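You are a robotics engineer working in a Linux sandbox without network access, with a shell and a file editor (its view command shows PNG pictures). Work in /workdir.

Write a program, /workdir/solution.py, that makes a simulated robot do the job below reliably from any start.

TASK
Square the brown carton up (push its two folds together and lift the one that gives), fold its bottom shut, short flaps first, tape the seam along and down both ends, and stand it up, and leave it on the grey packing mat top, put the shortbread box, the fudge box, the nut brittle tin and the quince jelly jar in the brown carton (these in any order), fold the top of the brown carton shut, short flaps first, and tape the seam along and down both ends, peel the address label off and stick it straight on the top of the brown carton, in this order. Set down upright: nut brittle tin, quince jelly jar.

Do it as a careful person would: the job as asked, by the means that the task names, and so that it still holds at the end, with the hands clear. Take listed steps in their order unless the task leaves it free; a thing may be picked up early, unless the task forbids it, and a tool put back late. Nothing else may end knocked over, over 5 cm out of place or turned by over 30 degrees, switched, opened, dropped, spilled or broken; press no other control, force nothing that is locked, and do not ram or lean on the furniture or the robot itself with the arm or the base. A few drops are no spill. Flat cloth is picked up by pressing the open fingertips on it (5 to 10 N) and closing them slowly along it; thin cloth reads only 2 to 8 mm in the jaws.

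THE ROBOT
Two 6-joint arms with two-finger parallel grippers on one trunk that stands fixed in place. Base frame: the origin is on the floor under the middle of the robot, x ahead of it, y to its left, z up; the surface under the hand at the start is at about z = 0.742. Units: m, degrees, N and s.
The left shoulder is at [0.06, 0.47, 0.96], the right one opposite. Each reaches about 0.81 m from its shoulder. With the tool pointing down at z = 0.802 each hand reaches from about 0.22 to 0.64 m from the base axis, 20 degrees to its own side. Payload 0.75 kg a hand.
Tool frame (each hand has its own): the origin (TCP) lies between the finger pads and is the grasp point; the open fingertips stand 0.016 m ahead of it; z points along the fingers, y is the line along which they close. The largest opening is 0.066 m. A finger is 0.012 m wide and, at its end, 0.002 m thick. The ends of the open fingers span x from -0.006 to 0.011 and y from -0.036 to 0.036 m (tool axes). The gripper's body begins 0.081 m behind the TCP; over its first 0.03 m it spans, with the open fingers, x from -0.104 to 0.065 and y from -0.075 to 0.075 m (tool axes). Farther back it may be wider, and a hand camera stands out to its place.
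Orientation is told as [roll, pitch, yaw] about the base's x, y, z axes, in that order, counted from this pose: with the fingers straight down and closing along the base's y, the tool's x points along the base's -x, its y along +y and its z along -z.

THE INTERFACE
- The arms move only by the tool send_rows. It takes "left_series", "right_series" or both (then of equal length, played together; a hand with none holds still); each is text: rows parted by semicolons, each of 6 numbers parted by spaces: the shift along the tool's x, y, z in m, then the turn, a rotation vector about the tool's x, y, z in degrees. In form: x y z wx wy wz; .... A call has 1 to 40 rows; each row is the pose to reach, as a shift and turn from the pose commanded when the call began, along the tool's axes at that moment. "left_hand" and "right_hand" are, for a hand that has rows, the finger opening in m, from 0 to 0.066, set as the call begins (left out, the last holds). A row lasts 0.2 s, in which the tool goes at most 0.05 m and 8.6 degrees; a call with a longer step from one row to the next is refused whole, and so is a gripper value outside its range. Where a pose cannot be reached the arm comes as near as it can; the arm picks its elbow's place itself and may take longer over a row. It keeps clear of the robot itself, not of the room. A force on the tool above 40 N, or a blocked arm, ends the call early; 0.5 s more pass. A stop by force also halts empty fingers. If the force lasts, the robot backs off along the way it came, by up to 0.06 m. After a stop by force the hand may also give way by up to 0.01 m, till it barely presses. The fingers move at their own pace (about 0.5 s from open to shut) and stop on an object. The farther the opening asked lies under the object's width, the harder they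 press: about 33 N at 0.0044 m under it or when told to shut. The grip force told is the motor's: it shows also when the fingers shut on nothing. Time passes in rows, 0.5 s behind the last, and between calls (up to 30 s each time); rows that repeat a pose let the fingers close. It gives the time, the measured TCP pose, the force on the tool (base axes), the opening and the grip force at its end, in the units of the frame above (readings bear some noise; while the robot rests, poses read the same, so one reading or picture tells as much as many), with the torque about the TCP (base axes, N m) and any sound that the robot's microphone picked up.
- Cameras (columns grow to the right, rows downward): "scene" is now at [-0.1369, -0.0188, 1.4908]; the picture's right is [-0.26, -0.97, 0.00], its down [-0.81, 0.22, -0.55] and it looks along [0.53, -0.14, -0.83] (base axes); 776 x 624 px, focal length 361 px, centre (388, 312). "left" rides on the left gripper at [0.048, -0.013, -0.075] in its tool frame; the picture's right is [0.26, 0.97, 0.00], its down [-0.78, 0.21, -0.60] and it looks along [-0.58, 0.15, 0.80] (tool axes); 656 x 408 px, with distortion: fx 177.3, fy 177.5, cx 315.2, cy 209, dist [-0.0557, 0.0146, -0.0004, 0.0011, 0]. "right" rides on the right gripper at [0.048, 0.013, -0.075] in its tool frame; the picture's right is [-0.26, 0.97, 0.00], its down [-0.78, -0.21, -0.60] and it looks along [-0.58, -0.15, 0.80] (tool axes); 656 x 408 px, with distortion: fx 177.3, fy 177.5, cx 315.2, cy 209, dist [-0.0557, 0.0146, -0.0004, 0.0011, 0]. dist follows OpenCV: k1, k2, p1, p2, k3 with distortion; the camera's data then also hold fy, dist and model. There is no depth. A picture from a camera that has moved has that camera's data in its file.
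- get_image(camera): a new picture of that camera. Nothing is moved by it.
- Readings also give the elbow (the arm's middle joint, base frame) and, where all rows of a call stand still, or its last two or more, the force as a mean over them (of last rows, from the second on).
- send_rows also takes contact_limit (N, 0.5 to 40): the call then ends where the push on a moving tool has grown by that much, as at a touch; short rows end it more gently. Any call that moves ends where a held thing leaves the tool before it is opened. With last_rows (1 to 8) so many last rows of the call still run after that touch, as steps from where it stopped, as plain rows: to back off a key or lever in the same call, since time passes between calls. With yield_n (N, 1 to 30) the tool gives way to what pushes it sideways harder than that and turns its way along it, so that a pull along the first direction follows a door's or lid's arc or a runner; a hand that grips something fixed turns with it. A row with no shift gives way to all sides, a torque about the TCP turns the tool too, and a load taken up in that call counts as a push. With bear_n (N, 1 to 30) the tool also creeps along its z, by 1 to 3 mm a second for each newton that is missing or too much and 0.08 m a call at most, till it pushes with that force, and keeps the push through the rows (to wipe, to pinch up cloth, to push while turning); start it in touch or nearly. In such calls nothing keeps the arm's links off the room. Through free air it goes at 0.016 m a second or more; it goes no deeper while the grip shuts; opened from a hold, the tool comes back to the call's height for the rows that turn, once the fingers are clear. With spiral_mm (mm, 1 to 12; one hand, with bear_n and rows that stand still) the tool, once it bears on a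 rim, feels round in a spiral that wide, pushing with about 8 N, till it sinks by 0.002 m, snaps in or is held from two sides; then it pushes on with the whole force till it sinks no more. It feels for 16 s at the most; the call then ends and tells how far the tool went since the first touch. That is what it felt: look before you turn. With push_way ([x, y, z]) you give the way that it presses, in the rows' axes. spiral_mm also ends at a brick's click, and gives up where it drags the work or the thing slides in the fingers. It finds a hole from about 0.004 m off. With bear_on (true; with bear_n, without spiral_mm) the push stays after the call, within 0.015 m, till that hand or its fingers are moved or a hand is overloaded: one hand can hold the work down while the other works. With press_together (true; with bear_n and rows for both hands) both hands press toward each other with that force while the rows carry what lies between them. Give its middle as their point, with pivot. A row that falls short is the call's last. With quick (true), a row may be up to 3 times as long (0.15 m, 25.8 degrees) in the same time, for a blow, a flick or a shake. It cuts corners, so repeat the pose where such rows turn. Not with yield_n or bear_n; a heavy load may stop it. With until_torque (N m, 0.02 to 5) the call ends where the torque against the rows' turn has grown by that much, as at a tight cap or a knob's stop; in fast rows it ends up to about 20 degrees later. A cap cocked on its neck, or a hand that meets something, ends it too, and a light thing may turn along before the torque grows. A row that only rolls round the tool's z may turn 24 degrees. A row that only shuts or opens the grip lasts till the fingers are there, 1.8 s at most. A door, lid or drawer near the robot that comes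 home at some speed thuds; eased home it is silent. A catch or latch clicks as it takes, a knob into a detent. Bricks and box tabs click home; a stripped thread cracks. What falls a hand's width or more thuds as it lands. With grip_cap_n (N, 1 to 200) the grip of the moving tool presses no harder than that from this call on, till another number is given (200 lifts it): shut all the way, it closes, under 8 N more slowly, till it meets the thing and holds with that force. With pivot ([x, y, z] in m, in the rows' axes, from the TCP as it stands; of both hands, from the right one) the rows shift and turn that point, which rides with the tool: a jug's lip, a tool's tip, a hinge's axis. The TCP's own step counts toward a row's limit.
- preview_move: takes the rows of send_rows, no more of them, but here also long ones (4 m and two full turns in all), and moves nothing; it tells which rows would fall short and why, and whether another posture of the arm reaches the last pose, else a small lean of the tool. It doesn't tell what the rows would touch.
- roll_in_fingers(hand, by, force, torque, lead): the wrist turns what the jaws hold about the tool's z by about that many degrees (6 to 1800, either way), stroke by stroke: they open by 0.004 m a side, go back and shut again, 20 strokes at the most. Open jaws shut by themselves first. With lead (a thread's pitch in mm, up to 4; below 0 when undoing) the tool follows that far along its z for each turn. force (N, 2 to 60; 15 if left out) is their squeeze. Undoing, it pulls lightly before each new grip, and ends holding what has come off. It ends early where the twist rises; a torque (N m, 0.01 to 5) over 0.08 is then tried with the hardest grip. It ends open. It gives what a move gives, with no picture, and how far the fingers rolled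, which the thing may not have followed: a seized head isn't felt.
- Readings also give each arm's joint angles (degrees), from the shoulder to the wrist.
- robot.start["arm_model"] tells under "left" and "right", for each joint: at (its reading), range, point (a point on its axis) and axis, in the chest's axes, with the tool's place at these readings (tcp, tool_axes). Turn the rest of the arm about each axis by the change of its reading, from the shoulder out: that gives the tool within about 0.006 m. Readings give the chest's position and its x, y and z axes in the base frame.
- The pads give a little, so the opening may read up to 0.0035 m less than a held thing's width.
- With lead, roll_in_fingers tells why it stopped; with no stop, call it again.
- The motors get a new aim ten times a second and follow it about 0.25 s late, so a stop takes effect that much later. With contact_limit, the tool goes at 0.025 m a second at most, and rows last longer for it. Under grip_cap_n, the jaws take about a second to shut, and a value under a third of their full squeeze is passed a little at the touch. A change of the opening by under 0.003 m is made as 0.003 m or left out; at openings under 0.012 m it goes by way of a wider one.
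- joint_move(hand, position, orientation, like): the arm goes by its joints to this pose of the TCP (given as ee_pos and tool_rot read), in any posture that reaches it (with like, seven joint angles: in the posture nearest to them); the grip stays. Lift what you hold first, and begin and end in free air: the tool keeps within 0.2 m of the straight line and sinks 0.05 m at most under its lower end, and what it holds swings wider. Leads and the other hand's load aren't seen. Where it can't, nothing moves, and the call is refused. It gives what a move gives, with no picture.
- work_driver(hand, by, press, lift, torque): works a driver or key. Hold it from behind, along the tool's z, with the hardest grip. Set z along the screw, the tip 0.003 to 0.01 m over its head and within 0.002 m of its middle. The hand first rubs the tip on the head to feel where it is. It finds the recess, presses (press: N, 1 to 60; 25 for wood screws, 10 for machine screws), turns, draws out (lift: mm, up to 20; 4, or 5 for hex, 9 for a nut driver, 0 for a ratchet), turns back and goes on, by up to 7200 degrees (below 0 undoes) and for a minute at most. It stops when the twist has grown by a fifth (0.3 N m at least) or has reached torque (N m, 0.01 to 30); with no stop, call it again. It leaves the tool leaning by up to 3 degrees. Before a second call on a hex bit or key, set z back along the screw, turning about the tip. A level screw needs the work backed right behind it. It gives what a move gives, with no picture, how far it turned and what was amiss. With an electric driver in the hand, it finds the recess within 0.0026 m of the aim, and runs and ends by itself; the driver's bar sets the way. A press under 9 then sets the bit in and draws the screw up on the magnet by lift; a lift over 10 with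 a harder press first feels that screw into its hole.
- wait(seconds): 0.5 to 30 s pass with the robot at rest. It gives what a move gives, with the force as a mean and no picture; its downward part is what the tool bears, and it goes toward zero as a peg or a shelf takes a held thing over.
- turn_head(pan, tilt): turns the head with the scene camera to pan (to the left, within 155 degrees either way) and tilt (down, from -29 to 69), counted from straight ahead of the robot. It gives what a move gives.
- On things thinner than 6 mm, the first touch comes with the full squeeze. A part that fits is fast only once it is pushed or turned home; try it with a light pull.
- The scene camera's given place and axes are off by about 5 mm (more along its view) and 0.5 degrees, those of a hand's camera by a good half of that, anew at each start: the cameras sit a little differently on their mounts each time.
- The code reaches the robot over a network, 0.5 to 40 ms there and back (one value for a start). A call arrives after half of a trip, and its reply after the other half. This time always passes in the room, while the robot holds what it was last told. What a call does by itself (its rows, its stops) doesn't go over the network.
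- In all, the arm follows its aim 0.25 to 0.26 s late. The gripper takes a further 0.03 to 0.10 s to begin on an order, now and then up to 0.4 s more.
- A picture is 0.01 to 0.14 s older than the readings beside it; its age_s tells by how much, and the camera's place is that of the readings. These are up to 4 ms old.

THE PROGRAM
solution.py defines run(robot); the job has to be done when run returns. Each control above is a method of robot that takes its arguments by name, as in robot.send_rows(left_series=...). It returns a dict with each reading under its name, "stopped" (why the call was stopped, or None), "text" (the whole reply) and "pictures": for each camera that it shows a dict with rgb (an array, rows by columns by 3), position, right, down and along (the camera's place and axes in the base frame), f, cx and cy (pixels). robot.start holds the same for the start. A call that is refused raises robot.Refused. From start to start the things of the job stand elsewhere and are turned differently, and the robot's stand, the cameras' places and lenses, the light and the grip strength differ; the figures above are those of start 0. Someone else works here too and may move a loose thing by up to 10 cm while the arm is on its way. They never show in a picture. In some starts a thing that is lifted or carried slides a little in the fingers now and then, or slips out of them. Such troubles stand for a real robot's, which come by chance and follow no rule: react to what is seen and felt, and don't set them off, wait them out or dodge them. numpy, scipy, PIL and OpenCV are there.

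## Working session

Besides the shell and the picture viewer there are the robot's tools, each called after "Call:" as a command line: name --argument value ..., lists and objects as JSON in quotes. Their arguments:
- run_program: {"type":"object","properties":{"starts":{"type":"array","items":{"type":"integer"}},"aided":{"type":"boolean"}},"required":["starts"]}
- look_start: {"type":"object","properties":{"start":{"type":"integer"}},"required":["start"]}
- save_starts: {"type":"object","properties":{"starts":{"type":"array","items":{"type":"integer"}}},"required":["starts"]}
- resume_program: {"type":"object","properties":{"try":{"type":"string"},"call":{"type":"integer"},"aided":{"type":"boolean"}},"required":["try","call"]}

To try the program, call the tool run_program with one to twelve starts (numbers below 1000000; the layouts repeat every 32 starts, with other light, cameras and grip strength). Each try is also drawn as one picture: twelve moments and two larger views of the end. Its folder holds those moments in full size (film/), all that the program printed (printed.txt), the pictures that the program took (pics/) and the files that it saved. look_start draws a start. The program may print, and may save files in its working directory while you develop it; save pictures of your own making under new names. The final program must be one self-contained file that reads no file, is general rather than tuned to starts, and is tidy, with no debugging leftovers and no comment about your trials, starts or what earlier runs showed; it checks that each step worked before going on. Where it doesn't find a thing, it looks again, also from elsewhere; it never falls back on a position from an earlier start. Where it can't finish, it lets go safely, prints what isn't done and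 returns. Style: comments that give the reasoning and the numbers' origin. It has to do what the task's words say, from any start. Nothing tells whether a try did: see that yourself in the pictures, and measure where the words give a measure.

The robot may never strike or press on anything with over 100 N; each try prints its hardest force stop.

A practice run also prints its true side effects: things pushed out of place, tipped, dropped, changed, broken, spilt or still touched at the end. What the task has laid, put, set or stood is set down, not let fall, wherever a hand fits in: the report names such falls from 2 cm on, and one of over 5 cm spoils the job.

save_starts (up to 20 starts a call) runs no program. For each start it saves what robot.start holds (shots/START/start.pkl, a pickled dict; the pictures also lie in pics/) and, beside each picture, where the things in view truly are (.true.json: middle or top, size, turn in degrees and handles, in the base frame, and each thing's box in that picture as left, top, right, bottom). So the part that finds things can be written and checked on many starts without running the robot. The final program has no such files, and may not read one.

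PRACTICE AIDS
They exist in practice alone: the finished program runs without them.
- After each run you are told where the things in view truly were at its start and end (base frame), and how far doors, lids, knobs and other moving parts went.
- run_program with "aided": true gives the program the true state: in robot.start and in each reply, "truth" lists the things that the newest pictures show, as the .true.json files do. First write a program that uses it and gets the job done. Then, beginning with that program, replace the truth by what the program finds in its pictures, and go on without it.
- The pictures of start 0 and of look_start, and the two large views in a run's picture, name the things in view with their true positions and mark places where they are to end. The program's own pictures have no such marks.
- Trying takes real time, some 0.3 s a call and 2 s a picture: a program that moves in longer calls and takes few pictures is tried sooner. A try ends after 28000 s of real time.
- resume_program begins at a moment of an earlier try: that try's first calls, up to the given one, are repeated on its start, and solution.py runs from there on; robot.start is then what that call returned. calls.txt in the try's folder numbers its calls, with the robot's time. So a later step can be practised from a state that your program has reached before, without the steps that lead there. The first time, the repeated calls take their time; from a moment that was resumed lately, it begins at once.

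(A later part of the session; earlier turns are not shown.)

```bash
cd /workdir && ./lg 21 '=== MARK 9' 70 200; ./lg 15 '=== MARK 5' 75 200
```

```text
== runs/081_start21
=== MARK 9 fold the top's short flaps call 653 t 1015 real 1743
PLACE room 19 nr 1 c[460 -100 794] yaw90 zt0 sk92 f[-56 -52 -54 -15 90 90 90 90]
r carry_the_carton room 11 [3, 25, 1, 0] [8 45 39 29 100 -63] 
#655 SEE c[446 -247 794] yaw165 zt0 sk92 f[-56 -52 -54 -15 90 90 90 90] shown .36 err[-2 -1 0 -0 -0] f[1 0 -1 42]
#656 astride c[447 -247 794] yaw166 zt0 sk93 f[-57 -52 -53 -58 90 90 90 90] | r e[-1 1 -1] F[1 -0 1] w50
#657 grip c[447 -247 794] yaw166 zt0 sk93 f[-57 -52 -53 -58 90 90 90 90] | r e[-1 0 -2] F[-0 -0 2] w0
STUCK 657 fold the top's short flaps the right hand missed the flap
#663 SEE c[446 -247 794] yaw165 zt0 sk92 f[-56 -52 -54 -15 90 90 90 90] shown .36 err[-2 -1 -0 -0 -0] f[1 0 -1 42]
#664 thing label feeder [660 77 329] score 1.11 err[2 -0 1]
#664 thing tape gun [531 -539 8] score 1.09 err[-5 0 0]
PLACE room 19 nr 1 c[460 -100 794] yaw90 zt0 sk92 f[-56 -52 -54 -15 90 90 90 90]
r carry_the_carton room 11 [3, 25, 1, 0] [8 45 39 29 100 -63] 
#666 SEE c[446 -247 794] yaw165 zt0 sk92 f[-56 -52 -54 -15 90 90 90 90] shown .36 err[-2 -1 0 -0 -0] f[1 0 -1 42]
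#667 astride c[447 -247 794] yaw166 zt0 sk93 f[-57 -52 -53 -58 90 90 90 90] | r e[-0 3 1] F[1 -0 2] w50
#668 grip c[447 -247 794] yaw166 zt0 sk93 f[-57 -52 -53 -58 90 90 90 90] | r e[-0 4 -0] F[-0 -1 1] w0
STUCK 668 fold the top's short flaps the right hand missed the flap
#674 SEE c[446 -247 794] yaw165 zt0 sk92 f[-56 -52 -54 -15 90 90 90 90] shown .37 err[-2 -1 -0 -0 -0] f[1 0 -1 42]
#675 thing label feeder [660 77 329] score 1.11 err[2 -0 1]
#675 thing tape gun [531 -539 8] score 1.08 err[-5 0 0]
PLACE room 19 nr 1 c[460 -100 794] yaw90 zt0 sk92 f[-56 -52 -54 -15 90 90 90 90]
r carry_the_carton room 11 [3, 25, 1, 0] [8 45 39 29 100 -63] 
#677 SEE c[446 -247 794] yaw165 zt0 sk92 f[-56 -52 -54 -15 90 90 90 90] shown .36 err[-2 -1 0 -0 -0] f[1 0 -1 42]
#678 astride c[447 -247 794] yaw166 zt0 sk93 f[-57 -52 -53 -58 90 90 90 90] | r e[-1 1 -1] F[0 0 1] w50
#679 grip c[447 -247 794] yaw166 zt0 sk93 f[-57 -52 -53 -58 90 90 90 90] | r e[-1 1 -1] F[1 -0 2] w0
STUCK 679 fold the top's short flaps the right hand missed the flap
#685 SEE c[446 -247 794] yaw165 zt0 sk92 f[-56 -52 -54 -15 90 90 90 90] shown .36 err[-2 -1 -0 -0 -0] f[1 0 -1 42]
#686 thing label feeder [660 77 329] score 1.11 err[2 -0 1]
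#686 thing tape gun [531 -538 8] score 1.09 err[-4 1 0]
PLACE room 19 nr 1 c[460 -100 794] yaw90 zt0 sk92 f[-56 -52 -54 -15 90 90 90 90]
r carry_the_carton room 11 [3, 25, 1, 0] [8 45 39 29 100 -63] 
#688 astride c[447 -247 794] yaw166 zt0 sk93 f[-57 -52 -53 -58 90 90 90 90] | r e[-1 2 -0] F[1 2 2] w50
#689 grip c[447 -247 794] yaw166 zt0 sk93 f[-57 -52 -53 -58 90 90 90 90] | r e[-2 2 -2] F[-0 0 1] w0
STUCK 689 fold the top's short flaps the right hand missed the flap
GAVE UP
== runs/081_start15
=== MARK 5 shut and tape the bottom call 155 t 261 real 434
PLACE room 13 nr 34 c[430 -170 867] yaw-32 zt0 sk88 f[-2 71 1 74 0 0 0 0]
r carry_the_carton room 17 [0, 0, 1, 0] [49 14 70 -2 95 147] 
#157 SEE c[427 -159 867] yaw-98 zt0 sk88 f[-2 71 3 74 0 0 0 0] shown .27 err[4 -1 -1 -0 1] f[-1 2 3 5]
#158 astride c[428 -160 868] yaw-98 zt0 sk87 f[-1 69 -0 69 1 0 0 0] | r e[-2 -2 -0] F[-0 1 3] w50
#159 grip c[430 -160 868] yaw-98 zt0 sk87 f[-1 69 -0 69 1 0 0 0] | r e[-2 -3 -3] F[1 1 4] w3
#160 over c[436 -170 885] yaw-32 zt5 sk87 f[-2 69 -0 69 1 0 0 0] | r e[1 -2 1] F[-6 -3 -4] w3
#161 down c[433 -172 870] yaw-32 zt0 sk87 f[-2 69 -0 69 1 0 0 0] | r e[0 -1 0] F[-4 -5 -2] w3
#165 SEE c[433 -171 867] yaw-33 zt0 sk86 f[-2 69 0 71 0 0 0 0] shown .22 err[4 -0 -1 -1 -1] f[-1 0 0 2]
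--- sub 5 call 166 t 284 real 477
r crease_a_flap room 23 [10, 1] [27 33 47 4 90 -26] 
#168 SEE c[431 -173 867] yaw-32 zt0 sk87 f[-0 69 -1 69 0 0 0 0] shown .24 err[2 -2 -1 0 -0] f[1 -1 -1 0]
#171 in c[434 -173 868] yaw-32 zt0 sk87 f[-1 133 -0 69 1 0 1 0] | r e[3 -0 6] F[1 0 7] w60
#175 creased c[435 -172 868] yaw-34 zt0 sk87 f[-1 172 -0 68 1 0 1 0] | r e[3 -1 2] F[-0 -0 7] w7
#180 SEE c[438 -175 867] yaw-34 zt0 sk87 f[0 123 -0 65 0 0 0 0] shown .25 err[1 -1 -1 1 0] f[1 -2 -0 -4]
--- sub 5 call 181 t 310 real 526
r crease_a_flap room 16 [10, -1] [50 17 73 0 80 -3] 
#183 SEE c[439 -175 867] yaw-34 zt0 sk87 f[0 123 -0 66 0 0 0 0] shown .20 err[2 -1 -1 1 0] f[1 -1 -0 -3]
#186 in c[442 -177 868] yaw-36 zt0 sk88 f[-1 99 -0 129 1 0 1 0] | r e[1 1 3] F[-1 0 6] w60
STOP 187 stopped in row 2 (right hand): the held thing left the tool; the commanded pose is now the measured one
STOP 189 stopped in row 2 (right hand): the held thing left the tool; the commanded pose is now the measured one
#192 creased c[445 -182 868] yaw-36 zt0 sk88 f[-1 99 -0 172 1 0 0 0] | r e[-0 1 1] F[1 2 3] w7
#197 SEE c[433 -173 867] yaw-35 zt0 sk88 f[0 100 -0 100 0 0 0 0] shown .24 err[2 -1 -1 1 1] f[1 1 -0 0]
--- sub 5 call 198 t 336 real 577
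PLACE room 13 nr 1 c[430 -170 867] yaw-32 zt0 sk88 f[0 100 -0 100 0 0 0 0]
r carry_the_carton room 27 [0, 0, 1, 0] [36 9 77 0 95 71] 
#200 SEE c[433 -173 867] yaw-35 zt0 sk88 f[0 99 0 100 0 0 0 0] shown .24 err[2 -1 -1 1 0] f[1 -0 0 0]
#201 astride c[436 -174 868] yaw-36 zt0 sk87 f[-1 99 -0 100 1 0 0 0] | r e[-0 -2 -1] F[0 0 2] w50
#202 grip c[436 -174 868] yaw-36 zt0 sk87 f[-1 99 -0 100 1 0 0 0] | r e[-0 -2 -3] F[2 1 7] w2
#203 over c[434 -169 882] yaw-33 zt3 sk87 f[-2 99 -0 100 1 0 0 0] | r e[0 -0 0] F[-4 -3 -3] w2
#204 down c[433 -171 869] yaw-32 zt0 sk87 f[-0 99 -0 100 1 0 0 0] | r e[0 -1 -1] F[-4 -4 -3] w2
#208 SEE c[429 -171 867] yaw-31 zt0 sk86 f[2 100 0 99 0 0 0 0] shown .24 err[1 -1 -1 1 -1] f[2 0 0 -1]
--- sub 5 call 209 t 355 real 612
l fold_a_long_flap room 17 [40, 55, 180] [42 37 50 40 53 128] 
r fold_a_long_flap room 21 [0, 55, 180] [12 -26 131 55 47 104] 
#212 SEE c[429 -171 867] yaw-31 zt0 sk86 f[2 100 0 99 0 0 0 0] shown .24 err[2 -1 -1 1 -1] f[2 0 0 -1]
#222 half c[436 -167 868] yaw-34 zt0 sk87 f[51 99 51 100 0 0 0 0] | l e[4 2 4] F[-2 8 6] w0 r e[-0 -0 3] F[-5 -5 6] w0
#223 shut c[436 -167 868] yaw-34 zt0 sk87 f[91 99 91 100 0 0 0 0] | l e[3 2 -1] F[2 -3 9] w0 r e[-0 0 3] F[1 1 10] w0
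#228 SEE c[434 -166 867] yaw-35 zt0 sk86 f[51 102 53 102 0 0 0 0] shown .29 err[3 -1 -1 -1 -1] f[-1 3 1 2]
--- sub 5 call 229 t 390 real 674
PLACE room 6 nr 0 c[434 -166 867] yaw-35 zt0 sk86 f[51 102 53 102 0 0 0 0]
l hold_both_flaps room 6 [55, 50, 180] [53 41 48 36 53 131] 
#235 holding c[431 -176 868] yaw-34 zt0 sk88 f[63 99 63 100 0 0 -3 0] | l e[-0 -1 25] F[2 -4 29] w66
#236 SEE c[429 -176 867] yaw-33 zt0 sk87 f[63 90 90 88 0 0 0 0] shown .25 err[3 -1 -1 1 -1] f[-0 -9 27 -12]
STUCK 236 shut and tape the bottom a long flap is not held down
#242 SEE c[365 -173 867] yaw-77 zt0 sk90 f[51 103 51 101 0 0 0 0] shown .28 err[2 -1 -1 1 0] f[-1 4 -1 1]
#243 thing nut brittle tin [414 3 0] score 1.09 err[1 0 0]
#243 thing quince jelly jar [472 105 0] score 1.30 err[0 -0 0]
#243 thing fudge box [303 -7 84] score 1.12 err[-0 -1 -3]
#243 thing shortbread box [359 85 177] score 1.03 err[2 1 1]
#243 thing label feeder [583 33 -4] score 1.15 err[0 1 -0]
#243 thing tape gun [493 -572 3] score 1.09 err[-3 1 0]
PLACE room -inf None
PLACE room -inf None
STUCK 243 shut and tape the bottom there is no place from which to go on with the carton
#245 SEE c[365 -173 867] yaw-77 zt0 sk91 f[52 103 50 101 0 0 0 0] shown .28 err[2 -1 -1 0 1] f[-0 4 -2 1]
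#246 thing nut brittle tin [414 3 0] score 1.09 err[1 0 0]
#246 thing quince jelly jar [472 105 0] score 1.30 err[0 -0 0]
#246 thing fudge box [303 -7 84] score 1.12 err[-0 -1 -3]
#246 thing shortbread box [359 85 177] score 1.03 err[2 1 1]
#246 thing label feeder [583 33 -4] score 1.15 err[0 1 -0]
#246 thing tape gun [493 -572 3] score 1.09 err[-3 1 0]
PLACE room -inf None
PLACE room -inf None
STUCK 246 shut and tape the bottom there is no place from which to go on with the carton
#248 SEE c[365 -173 867] yaw-77 zt0 sk91 f[52 103 50 101 0 0 0 0] shown .28 err[2 -1 -1 0 1] f[-0 4 -2 1]
#249 thing nut brittle tin [414 3 0] score 1.08 err[1 0 0]
#249 thing quince jelly jar [472 105 0] score 1.30 err[0 -0 0]
#249 thing fudge box [303 -7 84] score 1.12 err[-0 -1 -3]
#249 thing shortbread box [359 85 177] score 1.03 err[2 1 1]
#249 thing label feeder [583 33 -4] score 1.15 err[0 1 -0]
#249 thing tape gun [493 -572 3] score 1.09 err[-3 1 0]
PLACE room -inf None
PLACE room -inf None
STUCK 249 shut and tape the bottom there is no place from which to go on with the carton
```

```bash
cd /workdir && for r in runs/07[0-9]_* runs/08*; do grep -A1 -H 'hold_both_flaps room' $r/log.txt 2>/dev/null | grep -B1 holding | sed -E 's/runs\///; s/\/log.txt//; s/ +/ /g' | cut -c1-170; done | grep -v '^--' | head -60; cat dev/find.py
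```

```text
076_start0:l hold_both_flaps room 13 [35, 50, 0] [57 26 74 11 30 -14] 
076_start0-#216 holding c[449 -103 868] yaw-27 zt0 sk88 f[91 104 91 104 1 0 3 0] | l e[-2 0 3] F[2 -3 15] w66
077_start0:l hold_both_flaps room 13 [35, 50, 0] [57 26 74 10 31 -12] 
077_start0-#240 holding c[451 -102 868] yaw-27 zt0 sk89 f[91 104 91 99 0 0 3 0] | l e[-3 -0 3] F[1 -1 16] w66
077_start1:l hold_both_flaps room 10 [35, 42, 0] [61 31 62 -3 45 5] 
077_start1-#233 holding c[439 -108 868] yaw-22 zt0 sk89 f[91 104 91 99 1 0 2 0] | l e[-2 -0 3] F[-0 -2 17] w66
077_start10:l hold_both_flaps room 12 [35, 50, 0] [60 39 52 3 39 -4] 
077_start10-#208 holding c[455 -165 868] yaw-28 zt0 sk87 f[91 100 91 101 1 -1 2 0] | l e[2 2 4] F[0 -0 17] w66
077_start14:l hold_both_flaps room 14 [35, 50, 0] [56 27 72 15 32 -19] 
077_start14-#225 holding c[451 -108 868] yaw-31 zt0 sk88 f[91 100 91 99 2 0 3 0] | l e[-2 0 3] F[1 -0 17] w66
077_start14:l hold_both_flaps room 14 [35, 50, 0] [56 26 74 14 31 -18] 
077_start14-#261 holding c[449 -105 868] yaw-30 zt0 sk88 f[91 99 91 99 -0 0 2 0] | l e[-5 0 3] F[3 -2 15] w66
077_start14:l hold_both_flaps room 13 [35, 50, 0] [56 26 75 14 31 -18] 
077_start14-#296 holding c[447 -103 868] yaw-30 zt0 sk88 f[91 99 91 99 -1 0 2 0] | l e[-1 2 3] F[-2 3 16] w66
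077_start18:l hold_both_flaps room 13 [35, 42, 0] [61 42 43 -4 54 6] 
077_start18-#212 holding c[456 -140 868] yaw-20 zt0 sk87 f[91 99 91 99 1 0 2 0] | l e[-4 -2 4] F[1 -4 20] w65
077_start23:l hold_both_flaps room 10 [35, 42, 0] [61 32 60 -5 46 8] 
077_start23-#227 holding c[449 -104 868] yaw-19 zt0 sk89 f[91 104 91 104 2 0 2 0] | l e[-2 -1 3] F[0 -2 18] w66
077_start24:l hold_both_flaps room 11 [35, 42, 0] [60 33 59 -3 47 5] 
077_start24-#230 holding c[450 -110 868] yaw-21 zt1 sk90 f[91 100 91 100 -1 0 1 0] | l e[-4 -1 3] F[2 -4 18] w66
077_start24:l hold_both_flaps room 9 [35, 50, 0] [58 21 82 9 27 -12] 
077_start24-#243 holding c[429 -88 868] yaw-28 zt1 sk89 f[91 100 91 99 -1 0 2 0] | l e[-1 1 4] F[3 -1 16] w66
077_start29:l hold_both_flaps room 11 [35, 50, 0] [62 42 46 -4 42 5] 
077_start29-#279 holding c[460 -172 868] yaw-23 zt0 sk87 f[91 99 90 104 1 -0 2 0] | l e[2 2 4] F[2 -5 16] w66
077_start5:l hold_both_flaps room 14 [35, 50, 0] [56 28 70 12 32 -15] 
077_start5-#218 holding c[456 -111 868] yaw-29 zt0 sk87 f[91 104 91 104 1 0 2 1] | l e[0 3 3] F[2 -2 18] w66
077_start5:l hold_both_flaps room 13 [35, 50, 0] [57 27 73 9 31 -11] 
077_start5-#336 holding c[450 -106 868] yaw-28 zt0 sk87 f[91 104 91 104 1 0 1 1] | l e[-2 2 3] F[1 -1 15] w66
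077_start5:l hold_both_flaps room 14 [35, 50, 180] [53 26 75 22 32 151] 
077_start5-#448 holding c[455 -101 868] yaw-35 zt0 sk91 f[91 104 91 104 1 0 2 1] | l e[2 2 1] F[1 -2 16] w66
077_start8:l hold_both_flaps room 9 [35, 42, 0] [60 28 67 -3 43 5] 
077_start8-#239 holding c[439 -94 868] yaw-22 zt0 sk89 f[91 100 91 101 0 0 3 1] | l e[-3 -0 4] F[2 -4 15] w66
079_start14:l hold_both_flaps room 9 [35, 50, 180] [52 27 73 30 36 140] 
079_start14-#222 holding c[448 -109 868] yaw-40 zt0 sk89 f[91 100 90 99 2 0 2 0] | l e[-1 3 1] F[-1 -1 14] w66
079_start16:l hold_both_flaps room 14 [35, 50, 0] [56 32 65 17 35 -22] 
079_start16-#246 holding c[448 -138 868] yaw-35 zt0 sk87 f[91 101 91 101 1 0 2 0] | l e[-1 1 5] F[2 -3 17] w66
079_start16:l hold_both_flaps room 15 [35, 50, 0] [57 31 65 15 35 -20] 
079_start16-#311 holding c[448 -137 868] yaw-34 zt0 sk87 f[91 101 91 101 1 0 3 0] | l e[-2 0 4] F[2 -3 17] w66
079_start16:l hold_both_flaps room 9 [35, 50, 180] [56 31 66 18 35 156] 
079_start16-#400 holding c[448 -138 868] yaw-36 zt0 sk88 f[91 101 91 101 1 0 2 0] | l e[-1 1 2] F[3 -3 17] w66
079_start19:l hold_both_flaps room 11 [35, 50, 180] [51 26 75 31 36 139] 
079_start19-#225 holding c[443 -105 868] yaw-40 zt0 sk87 f[91 99 91 99 2 0 2 1] | l e[-1 0 2] F[1 -1 15] w66
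079_start19:l hold_both_flaps room 12 [35, 50, 180] [52 26 75 -150 -35 -40] 
079_start19-#335 holding c[443 -105 868] yaw-40 zt0 sk87 f[90 99 91 99 -0 0 2 1] | l e[-1 1 1] F[2 -1 15] w66
079_start19:l hold_both_flaps room 9 [35, 50, 180] [48 28 87 51 30 111] 
079_start19-#830 holding c[442 -83 794] yaw136 zt0 sk93 f[90 90 90 90 90 90 90 90] | l e[-0 2 1] F[-2 2 16] w66
079_start19:l hold_both_flaps room 9 [35, 50, 180] [48 28 87 -129 -30 -69] 
079_start19-#941 holding c[442 -83 794] yaw136 zt0 sk93 f[90 90 90 90 90 90 90 90] | l e[-3 0 1] F[-1 2 16] w66
079_start2:l hold_both_flaps room 9 [35, 50, 180] [51 26 74 32 36 137] 
079_start2-#221 holding c[453 -107 868] yaw-41 zt0 sk87 f[91 99 90 99 1 0 2 0] | l e[-3 -1 2] F[3 -1 14] w66
079_start26:l hold_both_flaps room 14 [35, 50, 180] [53 26 74 28 34 144] 
079_start26-#263 holding c[451 -108 868] yaw-38 zt0 sk87 f[91 104 90 104 -0 0 2 0] | l e[-1 0 1] F[1 0 16] w66
079_start3:l hold_both_flaps room 12 [35, 50, 180] [52 27 73 28 35 143] 
079_start3-#225 holding c[455 -110 868] yaw-38 zt0 sk87 f[91 99 88 100 -0 0 2 0] | l e[-0 3 2] F[2 -3 15] w66
079_start3:l hold_both_flaps room 13 [35, 50, 180] [52 27 73 28 35 144] 
079_start3-#334 holding c[455 -111 868] yaw-38 zt0 sk87 f[90 99 91 99 0 0 1 0] | l e[-2 3 1] F[0 1 15] w66
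079_start3:l hold_both_flaps room 15 [35, 50, 180] [53 26 74 26 34 146] 
079_start3-#441 holding c[455 -107 868] yaw-36 zt0 sk87 f[91 99 91 99 0 0 1 0] | l e[0 2 1] F[2 0 15] w66
079_start3:l hold_both_flaps room 7 [55, 50, 0] [43 36 71 -127 -54 97] 
079_start3-#952 holding c[452 -84 794] yaw135 zt0 sk93 f[90 90 90 90 90 90 90 90] | l e[5 5 2] F[2 -3 20] w66


# ---------------------------------------------------------------- finding things

# A block's twelve edges: the two axes whose faces meet there, the signs of these faces, the edge's own axis.
BLOCK_EDGES = np.array([(a, b, sa, sb, 3 - a - b) for a, b in ((0, 1), (0, 2), (1, 2)) for sa in (1, -1) for sb in (1, -1)])


def seen_edges(blocks, eye, ridges=False):
    """Points on the blocks' unhidden outlines, and the piece of edge that each stands for."""
    middles, axes, halves = blocks
    local = np.einsum("bi,bij->bj", eye - middles, axes)
    a, b, sa, sb, c = BLOCK_EDGES.T
    first, second = local[:, a] * sa > halves[:, a], local[:, b] * sb > halves[:, b]
    block, edge = np.nonzero((first | second if ridges else first ^ second) & (halves[:, c] > BOARD))
    arms = (axes * halves[:, None]).transpose(0, 2, 1)
    run = arms[block, c[edge]]
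    points = middles[block] + arms[block, a[edge]] * sa[edge, None] + arms[block, b[edge]] * sb[edge, None]
    points = (points[:, None] + np.linspace(-0.9, 0.9, 10)[:, None] * run[:, None]).reshape(-1, 3)
    rays = (points - eye) @ axes
    near, far = ((sign * np.sign(rays) * (halves[:, None] - 0.0002) - local[:, None]) / (rays + 1e-12) for sign in (-1, 1))
    seen = ~(near.max(axis=2) < np.minimum(far.min(axis=2), 1)).any(axis=0)
    return points[seen], np.repeat(run / 5, 10, axis=0)[seen]


class Edges:
    """Where the picture's colour steps, and in which direction: as a doubled angle, so that either sign counts."""

    def __init__(self, view):
        self.view = view
        r, g, b = np.moveaxis(np.log(blur(view.rgb, 0.6) + 20), 2, 0)
        # Card and wood differ more in hue than in brightness, and hue is grainier.
        dy, dx = np.gradient(np.array([g, blur(2.5 * (r - g), 0.7), blur(1.5 * (b - g), 0.7)]), axis=(1, 2))
        size = np.sqrt((dx ** 2 + dy ** 2).sum(axis=0))
        field = np.dstack([(dx ** 2 - dy ** 2).sum(axis=0), (2 * dx * dy).sum(axis=0)]) / ((size + 1e-6) * (size + 0.1))[..., None]
        # Taking off the local mean leaves nothing of the wood's grain.
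        self.fine, self.coarse = ((blur(field, sigma) - blur(field, 5)) * view.free[..., None] for sigma in (0.5, 1.8))

    def showing(self, points, pieces, coarse=False):
        """How clearly each piece of edge shows, and its length in pixels."""
        pixels = self.view.project(points)
        u, v = np.moveaxis(self.view.project(points + pieces) - pixels, -1, 0)
        field = sample(self.coarse if coarse else self.fine, pixels)
        return (field[..., 0] * (v * v - u * u) - 2 * field[..., 1] * u * v) / (u * u + v * v + 1e-12), np.hypot(u, v)

    def along(self, points, pieces, coarse=False):
        """The length (pixels) of these pieces of edge, weighted by how clearly each shows."""
        return np.multiply(*self.showing(points, pieces, coarse)).sum(axis=-1)

    def length(self, points, pieces):
        """The length (pixels) of as much of these pieces as is in view."""
        pixels = self.view.project(points)
        return np.linalg.norm(self.view.project(points + pieces) - pixels, axis=1) @ sample(self.view.free, pixels).clip(0.3)


def card_evidence(view, mat):
    """1 where something warm covers the mat, -1 on all that is grey or cool, 0 on what may be wood."""
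    on_mat = np.zeros(view.free.shape, np.uint8)
    cv2.fillConvexPoly(on_mat, cv2.convexHull(np.int32(view.project(mat_edges(*mat)[0]).round())), 1)
    on_mat = cv2.erode(on_mat, np.ones((3, 3), np.uint8)) > 0
    warm = warmth(view, 0.7)
    evidence = ((warm - np.percentile(warm[on_mat & (view.free > 0)], 6) - 0.35) / 0.15).clip(-1, 1)
    return np.where(on_mat, evidence, np.minimum(evidence, 0))


def find_carton(view, mat, guesses, reach=0.1, turns=range(-30, 31, 6), skews=(0, -14, 14)):
    """From guesses at how the carton stands and is folded: the best fit, and the share of its edges that show."""
    edges, eye = Edges(view), view.pose[0]
    stencil = Stencil(view, card_evidence(view, mat), guesses[0].centre, 0.4)

    def score(carton, guess, coarse=True):
        # Edges that do not show count against a fit. A flap seen edge on or face on shows little of its angle, so straying from the guess costs too.
        blocks = carton.boards()
        outlines = seen_edges(blocks, eye)
        return (edges.along(*outlines, coarse) * (2.2 if coarse else 1) - 0.2 * edges.length(*outlines) + 0.06 * stencil.cover(vertices(*blocks))
                - 0.5 * np.abs(carton.flaps - guess.flaps).sum() - 0.3 * abs(carton.skew - guess.skew))

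    def swinging(guess):
        return guess.upright and not guess.strips

    def varied(carton, by):
        # No flap stays more than 62 degrees outward.
        return carton.but(centre=carton.centre + (*by[:2], 0), R=rz(by[2]) @ carton.R, skew=abs(carton.skew + by[3]),
                          flaps=(carton.flaps + (*by[4:], 0, 0, 0, 0)).clip(-62)).grounded()

    def refined(carton, guess, steps, finest, coarse=True):
        return varied(carton, climb(lambda by: score(varied(carton, by), guess, coarse), np.zeros(8), steps, finest)[1])

    grid = np.arange(-reach, reach + 0.001, 0.007)
    shifts = np.array([(x, y, 0) for x in grid for y in grid if math.hypot(x, y) <= reach])
    fits = []
    for guess in guesses:
        peaks = []
        # Until an end is shut, the walls may lean otherwise than guessed.
        loose = guess.flaps[[0, 4]].max() < 60
        for turned, skewed in product(turns, [by for by in skews if by == 0 or loose and 15 < guess.skew + by < 110]):
            points, pieces = seen_edges(varied(guess, vec(0, 0, turned, skewed, 0, 0, 0, 0)).boards(), eye)
            scores = edges.along(points[::2] + shifts[:, None], pieces[::2], True)
            for _ in range(3):
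                best = shifts[scores.argmax()]
                peaks.append(varied(guess, vec(*best[:2], turned, skewed, 0, 0, 0, 0)))
                scores[np.linalg.norm(shifts - best, axis=1) < 0.02] = -np.inf
        for carton in [guess] + sorted(peaks, key=lambda peak: -score(peak, guess))[:3]:
            carton = refined(carton, guess, (0.004, 0.004, 2, 4, 0, 0, 0, 0), 0.5)
            for i in range(4 * swinging(guess)):
                carton = max((carton.folded(max(-62, carton.flaps[i] + by), i) for by in range(-48, 49, 6)), key=lambda option: score(option, guess))
            fits.append((refined(carton, guess, (0.004, 0.004, 2, 4, *[5 * swinging(guess)] * 4), 0.5), guess))
    carton, guess = max(fits, key=lambda fit: score(*fit) - 150 * np.linalg.norm(fit[0].centre - fit[1].centre))
    carton = refined(carton, guess, (0.002, 0.002, 1, 2, *[3 * swinging(guess)] * 4), 0.2, False)
    outlines = seen_edges(carton.boards(), eye)
    return carton, edges.along(*outlines) / edges.length(*outlines)


def circle(pose, radius, count=36):
    """Points round a circle in a frame's x-y plane, and the piece of edge that each stands for."""
    ring = np.array([flat(angle) for angle in np.arange(count) * 360 / count])
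    return pose[0] + radius * ring @ pose[1].T, 2 * math.pi * radius / count * np.cross(EZ, ring) @ pose[1].T


def tints(view, mat):
    """Redness, blueness, brightness and what parts brown (above 0) from yellow.

    They are logarithms, counted from the mat's grey so as to be free of the light and the camera.
    """
    logs = np.log(blur(view.rgb, 0.8) + 8)
    spots = vec(*mat[:2], MAT) + np.array([(x, y, 0) for x in np.linspace(-0.145, 0.145, 30) for y in np.linspace(-0.205, 0.205, 40)])
    pixels = view.project(spots)
    found = sample(logs, pixels)[sample(view.free, pixels) > 0.99]
    warm = found[:, 0] - found[:, 2]
    r, g, b = np.moveaxis(logs - np.median(found[warm < np.percentile(warm, 6) + 0.15], axis=0), 2, 0)
    return r - g, b - g, g, r - g + 0.4 * (b - g)


def without_tape(view, carton, spots):
    """Those spots (point, normal) along the seam at which the view shows no tape.

    On a wall tape is warmer than the card beside it by 0.5, card by less than 0.1. On the lid glare
    can take the difference down to 0.035, but there a bare seam shows as a dark line.
    """
    logs, across = np.log(blur(view.rgb, 0.7) + 8), np.cross(carton.lid()[1], EZ)

    def taped(point, normal):
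        def colours(offsets):
            pixels = view.project(point + offsets[:, None, None] * across + np.outer((-0.003, 0, 0.003), np.cross(across, normal)))
            return sample(logs, pixels).mean(axis=1)[sample(view.free, pixels).min(axis=1) > 0.99]

        seam, beside = colours(np.linspace(-0.012, 0.012, 17)), colours(vec(-0.042, -0.038, -0.034, 0.034, 0.038, 0.042))
        if len(seam) < 4 + 8 * normal[2] or len(beside) < 2 or unit(view.pose[0] - point) @ normal < 0.25:
            return False
        r, g, b = np.median(seam, axis=0) - beside.mean(axis=0)
        line = np.median(seam[:, 1]) - seam[:, 1].min()
        return np.linalg.norm((r - g, b - g, g)) > 0.012 + line if normal[2] else r - b > 0.2

    return [spot for spot in spots if not taped(*spot)]
```

```bash
cd /workdir && for r in runs/081*; do grep -H -E 'hold_both_flaps room|holding c' $r/log.txt 2>/dev/null | sed -E 's/runs\///; s/\/log.txt//; s/ +/ /g' | cut -c1-150; done | head -50; ./lg 16 '=== MARK 11' 60 180
```

```text
081_start10:l hold_both_flaps room 10 [45, 50, 180] [57 39 53 23 42 150] 
081_start10:#226 holding c[439 -171 868] yaw-32 zt0 sk87 f[91 101 90 101 1 0 3 0] | l e[-2 3 3] F[3 -2 15] w66
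081_start10:l hold_both_flaps room -180 None None 
081_start10:l hold_both_flaps room -0 [35, 50, 180] [54 37 71 31 28 140] <- q2 at 11/13
081_start10:#613 holding c[460 -144 794] yaw143 zt0 sk93 f[90 90 90 90 90 90 90 90] | l e[-4 -1 2] F[2 -1 14] w66 r e[3 1 1] F[-1 -0 7] w0
081_start11:l hold_both_flaps room 10 [35, 50, 180] [55 27 73 20 32 155] 
081_start11:#211 holding c[453 -112 868] yaw-33 zt0 sk89 f[91 99 91 100 1 0 2 0] | l e[-2 -0 3] F[1 -0 16] w66
081_start11:l hold_both_flaps room -180 None None 
081_start11:l hold_both_flaps room -2 [55, 35, 180] [52 54 32 24 68 136] <- q2 at 10/12
081_start11:#580 holding c[456 -146 794] yaw142 zt0 sk91 f[89 90 90 90 90 90 90 90] | l e[-0 5 2] F[-7 10 16] w66 r e[3 0 1] F[-0 0 6] w0
081_start15:l hold_both_flaps room 6 [55, 50, 180] [53 41 48 36 53 131] 
081_start15:#235 holding c[431 -176 868] yaw-34 zt0 sk88 f[63 99 63 100 0 0 -3 0] | l e[-0 -1 25] F[2 -4 29] w66
081_start16:l hold_both_flaps room 16 [35, 50, 180] [53 26 75 24 33 149] 
081_start16:#263 holding c[450 -106 868] yaw-36 zt0 sk88 f[91 100 91 100 1 0 2 0] | l e[-2 0 2] F[1 -2 16] w66
081_start16:l hold_both_flaps room 3 [35, 42, 180] [55 39 62 17 39 154] <- q2 at 11/13
081_start16:#633 holding c[450 -146 794] yaw142 zt0 sk92 f[90 90 90 90 90 90 90 90] | l e[-5 0 2] F[0 2 15] w66 r e[2 -0 0] F[-1 -1 6] w0
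081_start19:l hold_both_flaps room 5 [35, 50, 180] [51 26 74 -147 -37 -45] 
081_start19:#267 holding c[444 -105 868] yaw-42 zt0 sk87 f[91 100 90 99 -0 -0 3 0] | l e[1 3 2] F[2 -2 15] w66
081_start19:l hold_both_flaps room 3 [35, 50, 180] [54 36 71 29 26 143] <- q2 at 11/13
081_start19:#640 holding c[453 -145 794] yaw143 zt0 sk93 f[90 90 90 90 90 90 90 90] | l e[-2 1 1] F[0 -0 14] w66 r e[3 0 1] F[-2 -1 7] w0
081_start19:l hold_both_flaps room 3 [35, 50, 180] [55 36 72 29 26 143] 
081_start19:#740 holding c[453 -145 794] yaw143 zt0 sk93 f[90 90 90 90 90 90 90 90] | l e[-3 0 1] F[-1 3 15] w66
081_start19:l hold_both_flaps room 3 [35, 50, 180] [55 36 72 29 26 143] 
081_start19:#838 holding c[453 -145 794] yaw143 zt0 sk93 f[90 90 90 90 90 90 90 90] | l e[-3 0 1] F[0 0 13] w66
081_start21:l hold_both_flaps room 8 [35, 50, 180] [55 27 74 18 31 157] 
081_start21:#252 holding c[451 -107 868] yaw-32 zt0 sk87 f[91 100 91 101 0 0 2 0] | l e[-5 1 2] F[-2 1 16] w66
== runs/081_start16
=== MARK 11 stick the label on call 727 t 1256 real 2274
l peeling room 11 [45, 20, 12, 1] [48 43 91 77 -62 41] 
PLACE room 9 nr 3 c[513 -130 794] yaw145 zt0 sk92 f[90 90 90 90 90 90 90 90]
l steer_the_carton room 23 [50, 0] [44 24 91 55 36 -77] 
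r steer_the_carton room 17 [50, 0] [2 26 87 51 79 -111] 
#730 SEE c[452 -144 794] yaw143 zt0 sk90 f[90 90 90 90 90 90 90 90] shown .28 err[-1 1 0 0 -1] f[-0 0 -0 0]
#732 steered c[511 -134 794] yaw147 zt0 sk92 f[90 90 90 90 90 90 90 90] | l e[-2 -2 0] F[-8 8 4] w50 r e[2 -4 0] F[-7 -7 0] w50
#737 SEE c[510 -131 794] yaw148 zt0 sk92 f[90 90 90 90 90 90 90 90] shown .27 err[-2 1 1 0 0] f[-0 0 -0 0]
--- sub 11 call 738 t 1276 real 2309
l peeling room 11 [45, 20, 12, 1] [48 43 91 77 -62 41] 
#741 recheck label feeder [693 172 352] score .30 err[-2 1 0]
#743 astride [666 173 815] y-98 t0 | l e[0 -0 0] F[-5 4 4] w30
#746 peeled [682 173 905] y-98 t55 | l e[0 1 -2] F[1 -2 -4] w0
r dab_the_label room 27 [0, 25, 0] [30 37 57 13 64 -31] 
l lay_the_label room 10 [28] [65 54 50 103 -52 -3] 
r dab_the_label room 27 [0, 25, 0] [30 37 57 13 64 -31] 
#749 SEE c[517 -135 794] yaw148 zt0 sk86 f[90 90 90 90 90 90 90 90] shown .21 err[5 -3 0 1 -5] f[-0 0 -0 0]
#750 white -.3078125
#753 over [527 -107 923] y-122 t35 | l e[-0 -0 -1] F[-0 0 2] w0 r e[-3 -2 -10] F[-6 -4 -0] w50
#755 laid [524 -108 855] y-122 t0 | l e[0 -3 6] F[-6 11 6] w0 r e[-2 -2 -10] F[-5 -3 -0] w50
STOP 775 stopped (right hand): the arm was blocked (hand on the other arm); the commanded pose is now the measured one
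TEXT 775 stopped (right hand): the arm was blocked (hand on the other arm); the commanded pose is now the measured one
STUCK 775 stick the label on stopped (right hand): the arm was blocked (hand on the other arm); the commanded pose is now the measured one
heard snap
STOP 779 stopped in row 3 (right hand): the force on the tool passed its limit at 40 N (the readings are from after the
#785 SEE c[510 -132 794] yaw148 zt0 sk92 f[90 90 90 90 90 90 90 90] shown .26 err[-2 0 1 0 0] f[-0 0 -0 0]
#786 thing label feeder [692 171 352] score .49 err[147 291 24]
#786 thing tape gun [554 -465 20] score 1.09 err[-2 2 1]
#789 thing label feeder [693 173 352] score .45 err[147 293 24]
#792 thing label feeder [692 169 353] score .47 err[146 289 25]
#793 white -.3171875
r dab_the_label room 27 [0, 25, 0] [30 37 57 13 64 -31] 
#795 SEE c[509 -132 794] yaw148 zt0 sk92 f[90 90 90 90 90 90 90 90] shown .23 err[-4 1 0 0 0] f[-0 0 -0 0]
#807 SEE c[510 -131 794] yaw148 zt0 sk92 f[90 90 90 90 90 90 90 90] shown .25 err[-2 1 1 1 0] f[-0 0 -0 0]
--- sub 11 call 808 t 1376 real 2484
#808 stuck [521 -106 847] y-122 t0 |
#809 white 1.0
=== MARK 12 tidy up call 810 t 1377 real 2487
#811 thing tape gun [554 -465 20] score 1.09 err[-2 2 1]
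#814 recheck tape gun [555 -465 20] score .30 err[-1 2 1]
#816 recheck tape gun [554 -465 20] score .24 err[-2 2 1]
#818 grip c[510 -133 794] yaw147 zt0 sk92 f[90 90 90 90 90 90 90 90] | r e[-0 0 -1] F[1 -0 5] w22
=== MARK 13 call 823 t 1390 real 2505
```

```bash
cd /workdir && ./lg 19 '=== MARK 4' 26 180; ./lg 19 '=== MARK 10' 400 170 | grep -v ' thing ' | awk 'NR<48 || /TAPE|STUCK|MARK|swung|recheck|white/' | head -90
```

```text
== runs/081_start19
=== MARK 4 fold the bottom's short flaps call 153 t 293 real 502
PLACE room 9 nr 0 c[438 -127 867] yaw-96 zt0 sk72 f[1 -1 7 2 0 0 0 0]
l fold_a_short_flap room 9 [40, 0, 180] [26 46 56 83 86 79] 
r fold_a_short_flap room 9 [40, 0, 180] [-4 -5 136 97 70 49] 
#156 SEE c[438 -127 867] yaw-96 zt0 sk72 f[1 -1 7 2 0 0 0 0] shown .27 err[5 -0 -1 -1 1] f[1 -1 6 1]
#157 beside c[429 -130 868] yaw-95 zt0 sk71 f[0 0 1 0 1 0 1 0] | l e[-1 -2 1] F[-8 4 1] w40 r e[0 -0 1] F[-2 -1 1] w40
#158 half c[442 -131 867] yaw-94 zt0 sk71 f[-13 46 -17 38 1 0 9 0] | l e[18 11 20] F[-5 11 11] w40 r e[12 -13 15] F[-4 -9 9] w39
STOP 159 stopped in row 9 (right hand): the force on the tool passed its limit at 42 N (the readings are from after the
STUCK 159 fold the bottom's short flaps stopped in row 9 (right hand): the force on the tool passed its limit at 42 N (the readings are from after the stop); the commanded pose is 
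#169 SEE c[454 -125 867] yaw-94 zt0 sk82 f[-7 32 -9 34 0 0 0 0] shown .31 err[7 2 -1 -5 12] f[2 -1 4 -4]
#170 thing nut brittle tin [507 119 0] score 1.19 err[-0 0 0]
#170 thing quince jelly jar [528 216 0] score 1.28 err[1 1 0]
#170 thing fudge box [387 107 107] score 1.07 err[-0 1 1]
#170 thing shortbread box [353 223 33] score 1.05 err[-0 0 -0]
#170 thing label feeder [688 140 335] score 1.05 err[0 2 1]
#170 thing tape gun [494 -461 3] score 1.09 err[-2 1 0]
PLACE room 11 nr 0 c[454 -125 867] yaw-94 zt0 sk82 f[-7 32 -9 34 0 0 0 0]
l fold_a_short_flap room 12 [40, 0, 180] [29 37 72 88 70 73] 
r fold_a_short_flap room 11 [40, 0, 180] [-0 8 120 90 76 53] 
#173 SEE c[454 -125 867] yaw-94 zt0 sk82 f[-7 32 -9 34 0 0 0 0] shown .30 err[3 -0 -1 1 -0] f[2 -1 4 2]
#174 beside c[446 -128 868] yaw-95 zt0 sk83 f[-9 34 -13 32 1 0 2 0] | l e[-1 -1 1] F[-6 5 1] w40 r e[2 -0 1] F[-4 -1 1] w40
#175 half c[450 -128 868] yaw-94 zt0 sk83 f[-13 72 -16 68 1 0 4 0] | l e[6 2 13] F[-5 6 10] w40 r e[6 -4 11] F[-3 -5 10] w40
#176 over c[445 -123 868] yaw-95 zt0 sk87 f[-9 120 -13 120 3 0 4 0] | l e[-3 -5 10] F[8 -17 5] w39 r e[-0 10 12] F[5 9 19] w39
#181 SEE c[454 -125 867] yaw-95 zt0 sk86 f[-12 74 -7 72 0 0 0 0] shown .32 err[5 -2 -1 1 -1] f[-3 4 5 -48]
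--- sub 4 call 182 t 355 real 620
=== MARK 5 shut and tape the bottom call 183 t 356 real 621
== runs/081_start19
=== MARK 10 shut and tape the top call 607 t 1045 real 1828
PLACE room 6 nr 1 c[450 -140 794] yaw144 zt0 sk94 f[-60 74 -50 78 90 90 90 90]
r carry_the_carton room 12 [2, 0, 1, 20] [84 19 116 100 -72 43] 
#609 SEE c[459 -99 794] yaw91 zt0 sk94 f[-60 74 -50 78 90 90 90 90] shown .35 err[-1 0 0 -0 1] f[-1 -2 2 -1]
#610 astride c[455 -102 794] yaw91 zt0 sk93 f[-60 75 -52 79 90 90 90 90] | r e[1 2 2] F[-1 -3 2] w50
#611 grip c[457 -102 794] yaw91 zt0 sk93 f[-60 75 -68 79 90 90 90 90] | r e[0 2 1] F[2 2 1] w2
#612 over c[456 -143 794] yaw143 zt0 sk93 f[-60 75 -69 79 90 90 90 90] | r e[3 0 2] F[-2 -1 0] w2
#613 down c[456 -143 794] yaw143 zt0 sk93 f[-60 75 -69 79 90 90 90 90] | r e[4 -0 2] F[-4 -3 2] w2
#617 SEE c[462 -139 794] yaw144 zt0 sk92 f[-60 74 -52 79 90 90 90 90] shown .37 err[2 0 -0 1 -1] f[0 -1 0 1]
--- sub 10 call 618 t 1069 real 1872
l fold_a_long_flap room 11 [40, 55, 180] [29 46 70 86 53 71] 
r fold_a_long_flap room 23 [20, 55, 180] [-3 5 140 89 67 37] 
l hold_both_flaps room 3 [35, 50, 180] [54 36 71 29 26 143] <- q2 at 11/13
r hold_both_short_flaps room 8 [22, 180] [35 13 94 9 53 157] 
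#621 SEE c[462 -139 794] yaw144 zt0 sk92 f[-57 74 -52 79 90 90 90 90] shown .37 err[2 1 0 1 -1] f[3 -1 0 1]
#625 wedge c[456 -143 794] yaw143 zt0 sk93 f[-60 105 -52 104 90 90 90 90] | l e[-1 -2 -1] F[-5 4 2] w0 r e[1 -0 1] F[0 -0 5] w66
#626 left c[455 -143 794] yaw143 zt0 sk93 f[59 106 -52 104 90 90 90 90] | l e[-13 -8 -2] F[0 4 5] w0 r e[1 -0 1] F[1 -1 4] w66
#628 left c[453 -145 794] yaw143 zt0 sk93 f[87 90 -52 89 90 90 90 90] | l e[2 1 2] F[2 -1 7] w0 r e[-0 1 3] F[-0 0 -3] w40
jump right 2 .019 .000
#632 right c[453 -145 794] yaw143 zt0 sk93 f[90 90 90 90 90 90 90 90] | l e[2 1 -1] F[1 -1 8] w0 r e[2 0 1] F[-3 -2 8] w0
#640 holding c[453 -145 794] yaw143 zt0 sk93 f[90 90 90 90 90 90 90 90] | l e[-2 1 1] F[0 -0 14] w66 r e[3 0 1] F[-2 -1 7] w0
#643 SEE c[457 -142 794] yaw144 zt0 sk92 f[91 90 92 90 90 90 90 90] shown .29 err[-1 -0 0 1 -1] f[1 0 1 0]
r tape_the_seam room 10 [20] [5 34 88 -48 -64 57] 
#646 recheck tape gun [506 -455 20] score .20 err[-0 0 0]
#649 recheck tape gun [506 -455 20] score .16 err[-0 1 0]
#652 grip c[454 -145 794] yaw143 zt0 sk93 f[90 90 90 90 90 90 90 90] | l e[-1 1 1] F[0 -0 15] w66 r e[1 1 0] F[-3 -1 3] w22
swung [-91 23] 25.4
#667 st [-166 50 105 0 0] [-165 -2 49 105 1] [-163 -2 46 106 1] m.39 F[-6 -0 -1] 
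#669 st [-138 -46 112 0 0] [-140 -3 -46 112 1] [-138 -3 -49 112 1] m.35 F[0 -0 -1] 
#671 st [-126 -4 112 4 0] [-128 34 -19 105 -7] [-128 37 -22 105 -7] m.33 F[-5 -1 -1] rip, snap, rip, snap, rip
#673 st [-100 20 62 0 0] [-96 4 16 64 -4] [-96 7 15 64 -4] m.37 F[6 2 -7] 
#675 st [-100 13 62 1 -10] [-93 -12 14 62 1] [-93 -8 12 62 0] m.37 F[5 2 4] snap, rip
#677 st [-87 13 62 1 -10] [-83 -7 15 62 1] [-85 -4 12 61 1] m.37 F[2 1 7] 
#679 st [-58 13 62 1 -10] [-60 -6 14 61 1] [-62 -4 13 61 1] m.36 F[5 1 1] rip
#681 st [-30 13 62 1 -10] [-32 -3 14 61 1] [-34 -2 13 61 1] m.35 F[4 1 2] rip
#685 st [0 13 57 1 -10] [5 -1 14 57 1] [2 3 13 56 -0] m.36 F[3 1 3] rip, rip
#687 st [30 13 52 1 -10] [25 -1 13 48 1] [21 1 14 47 1] m.36 F[-0 0 5] rip
#689 st [60 13 47 1 -10] [52 -1 12 43 1] [51 1 12 42 1] m.38 F[0 -4 5] rip
#691 st [85 13 43 1 -10] [81 -0 12 39 0] [78 3 13 38 0] m.37 F[1 -4 4] rip, rip
#693 st [108 13 40 1 -10] [101 -2 12 35 2] [99 2 13 35 1] m.38 F[-0 -4 5] rip
#695 pressed c[453 -145 794] yaw143 zt0 sk93 f[90 90 90 90 90 90 90 90] | l e[5 5 3] F[-5 5 20] w0 r e[5 -2 -0] F[-0 -4 3] w23
#697 st [114 17 30 0 0] [118 7 10 33 0] [116 10 11 32 -0] m.34 F[-1 -5 -1] 
#699 st [135 17 20 0 0] [136 1 12 22 1] [135 5 14 22 1] m.34 F[0 -5 -3] 
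#701 st [133 -4 20 0 0] [134 2 -5 22 1] [133 6 -4 22 -0] m.34 F[-1 -3 -1] 
#703 st [127 -4 20 -4 0] [127 -3 -12 24 2] [125 -0 -10 23 1] m.34 F[-2 6 -8] 
#705 st [127 -4 20 -9 -1] [127 1 -40 33 2] [126 0 -41 32 2] m.36 F[-4 5 -9] rip
#724 TAPE scene ..#############
#728 TAPE hand .##############
#732 TAPE hand .##############
STUCK 732 shut and tape the top the strip of tape has a gap
#744 recheck tape gun [518 -450 20] score .22 err[-1 1 0]
#746 recheck tape gun [518 -449 21] score .16 err[-1 1 1]
swung [-91 23] 24.7
#821 TAPE scene ..#############
#825 TAPE hand .##############
#829 TAPE hand .##############
STUCK 829 shut and tape the top the strip of tape has a gap
#842 recheck tape gun [529 -444 21] score .24 err[-1 2 1]
#844 recheck tape gun [529 -444 21] score .15 err[-1 2 1]
swung [-92 19] 24.6
#920 TAPE scene ..#############
#924 TAPE hand .##############
#928 TAPE hand .##############
=== MARK 11 stick the label on call 929 t 1534 real 2998
#932 recheck label feeder [689 135 334] score .27 err[2 -3 -0]
STUCK 932 stick the label on the label feeder is not where it was
#942 recheck label feeder [689 136 334] score .27 err[2 -3 0]
STUCK 942 stick the label on the label feeder is not where it was
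#952 recheck label feeder [690 136 333] score .29 err[2 -3 -1]
#963 white -.25
#989 white .9992841
=== MARK 12 tidy up call 990 t 1625 real 3176
#994 recheck tape gun [545 -438 21] score .30 err[1 1 0]
#996 recheck tape gun [545 -438 21] score .24 err[1 1 0]
=== MARK 13 call 1003 t 1638 real 3201
```

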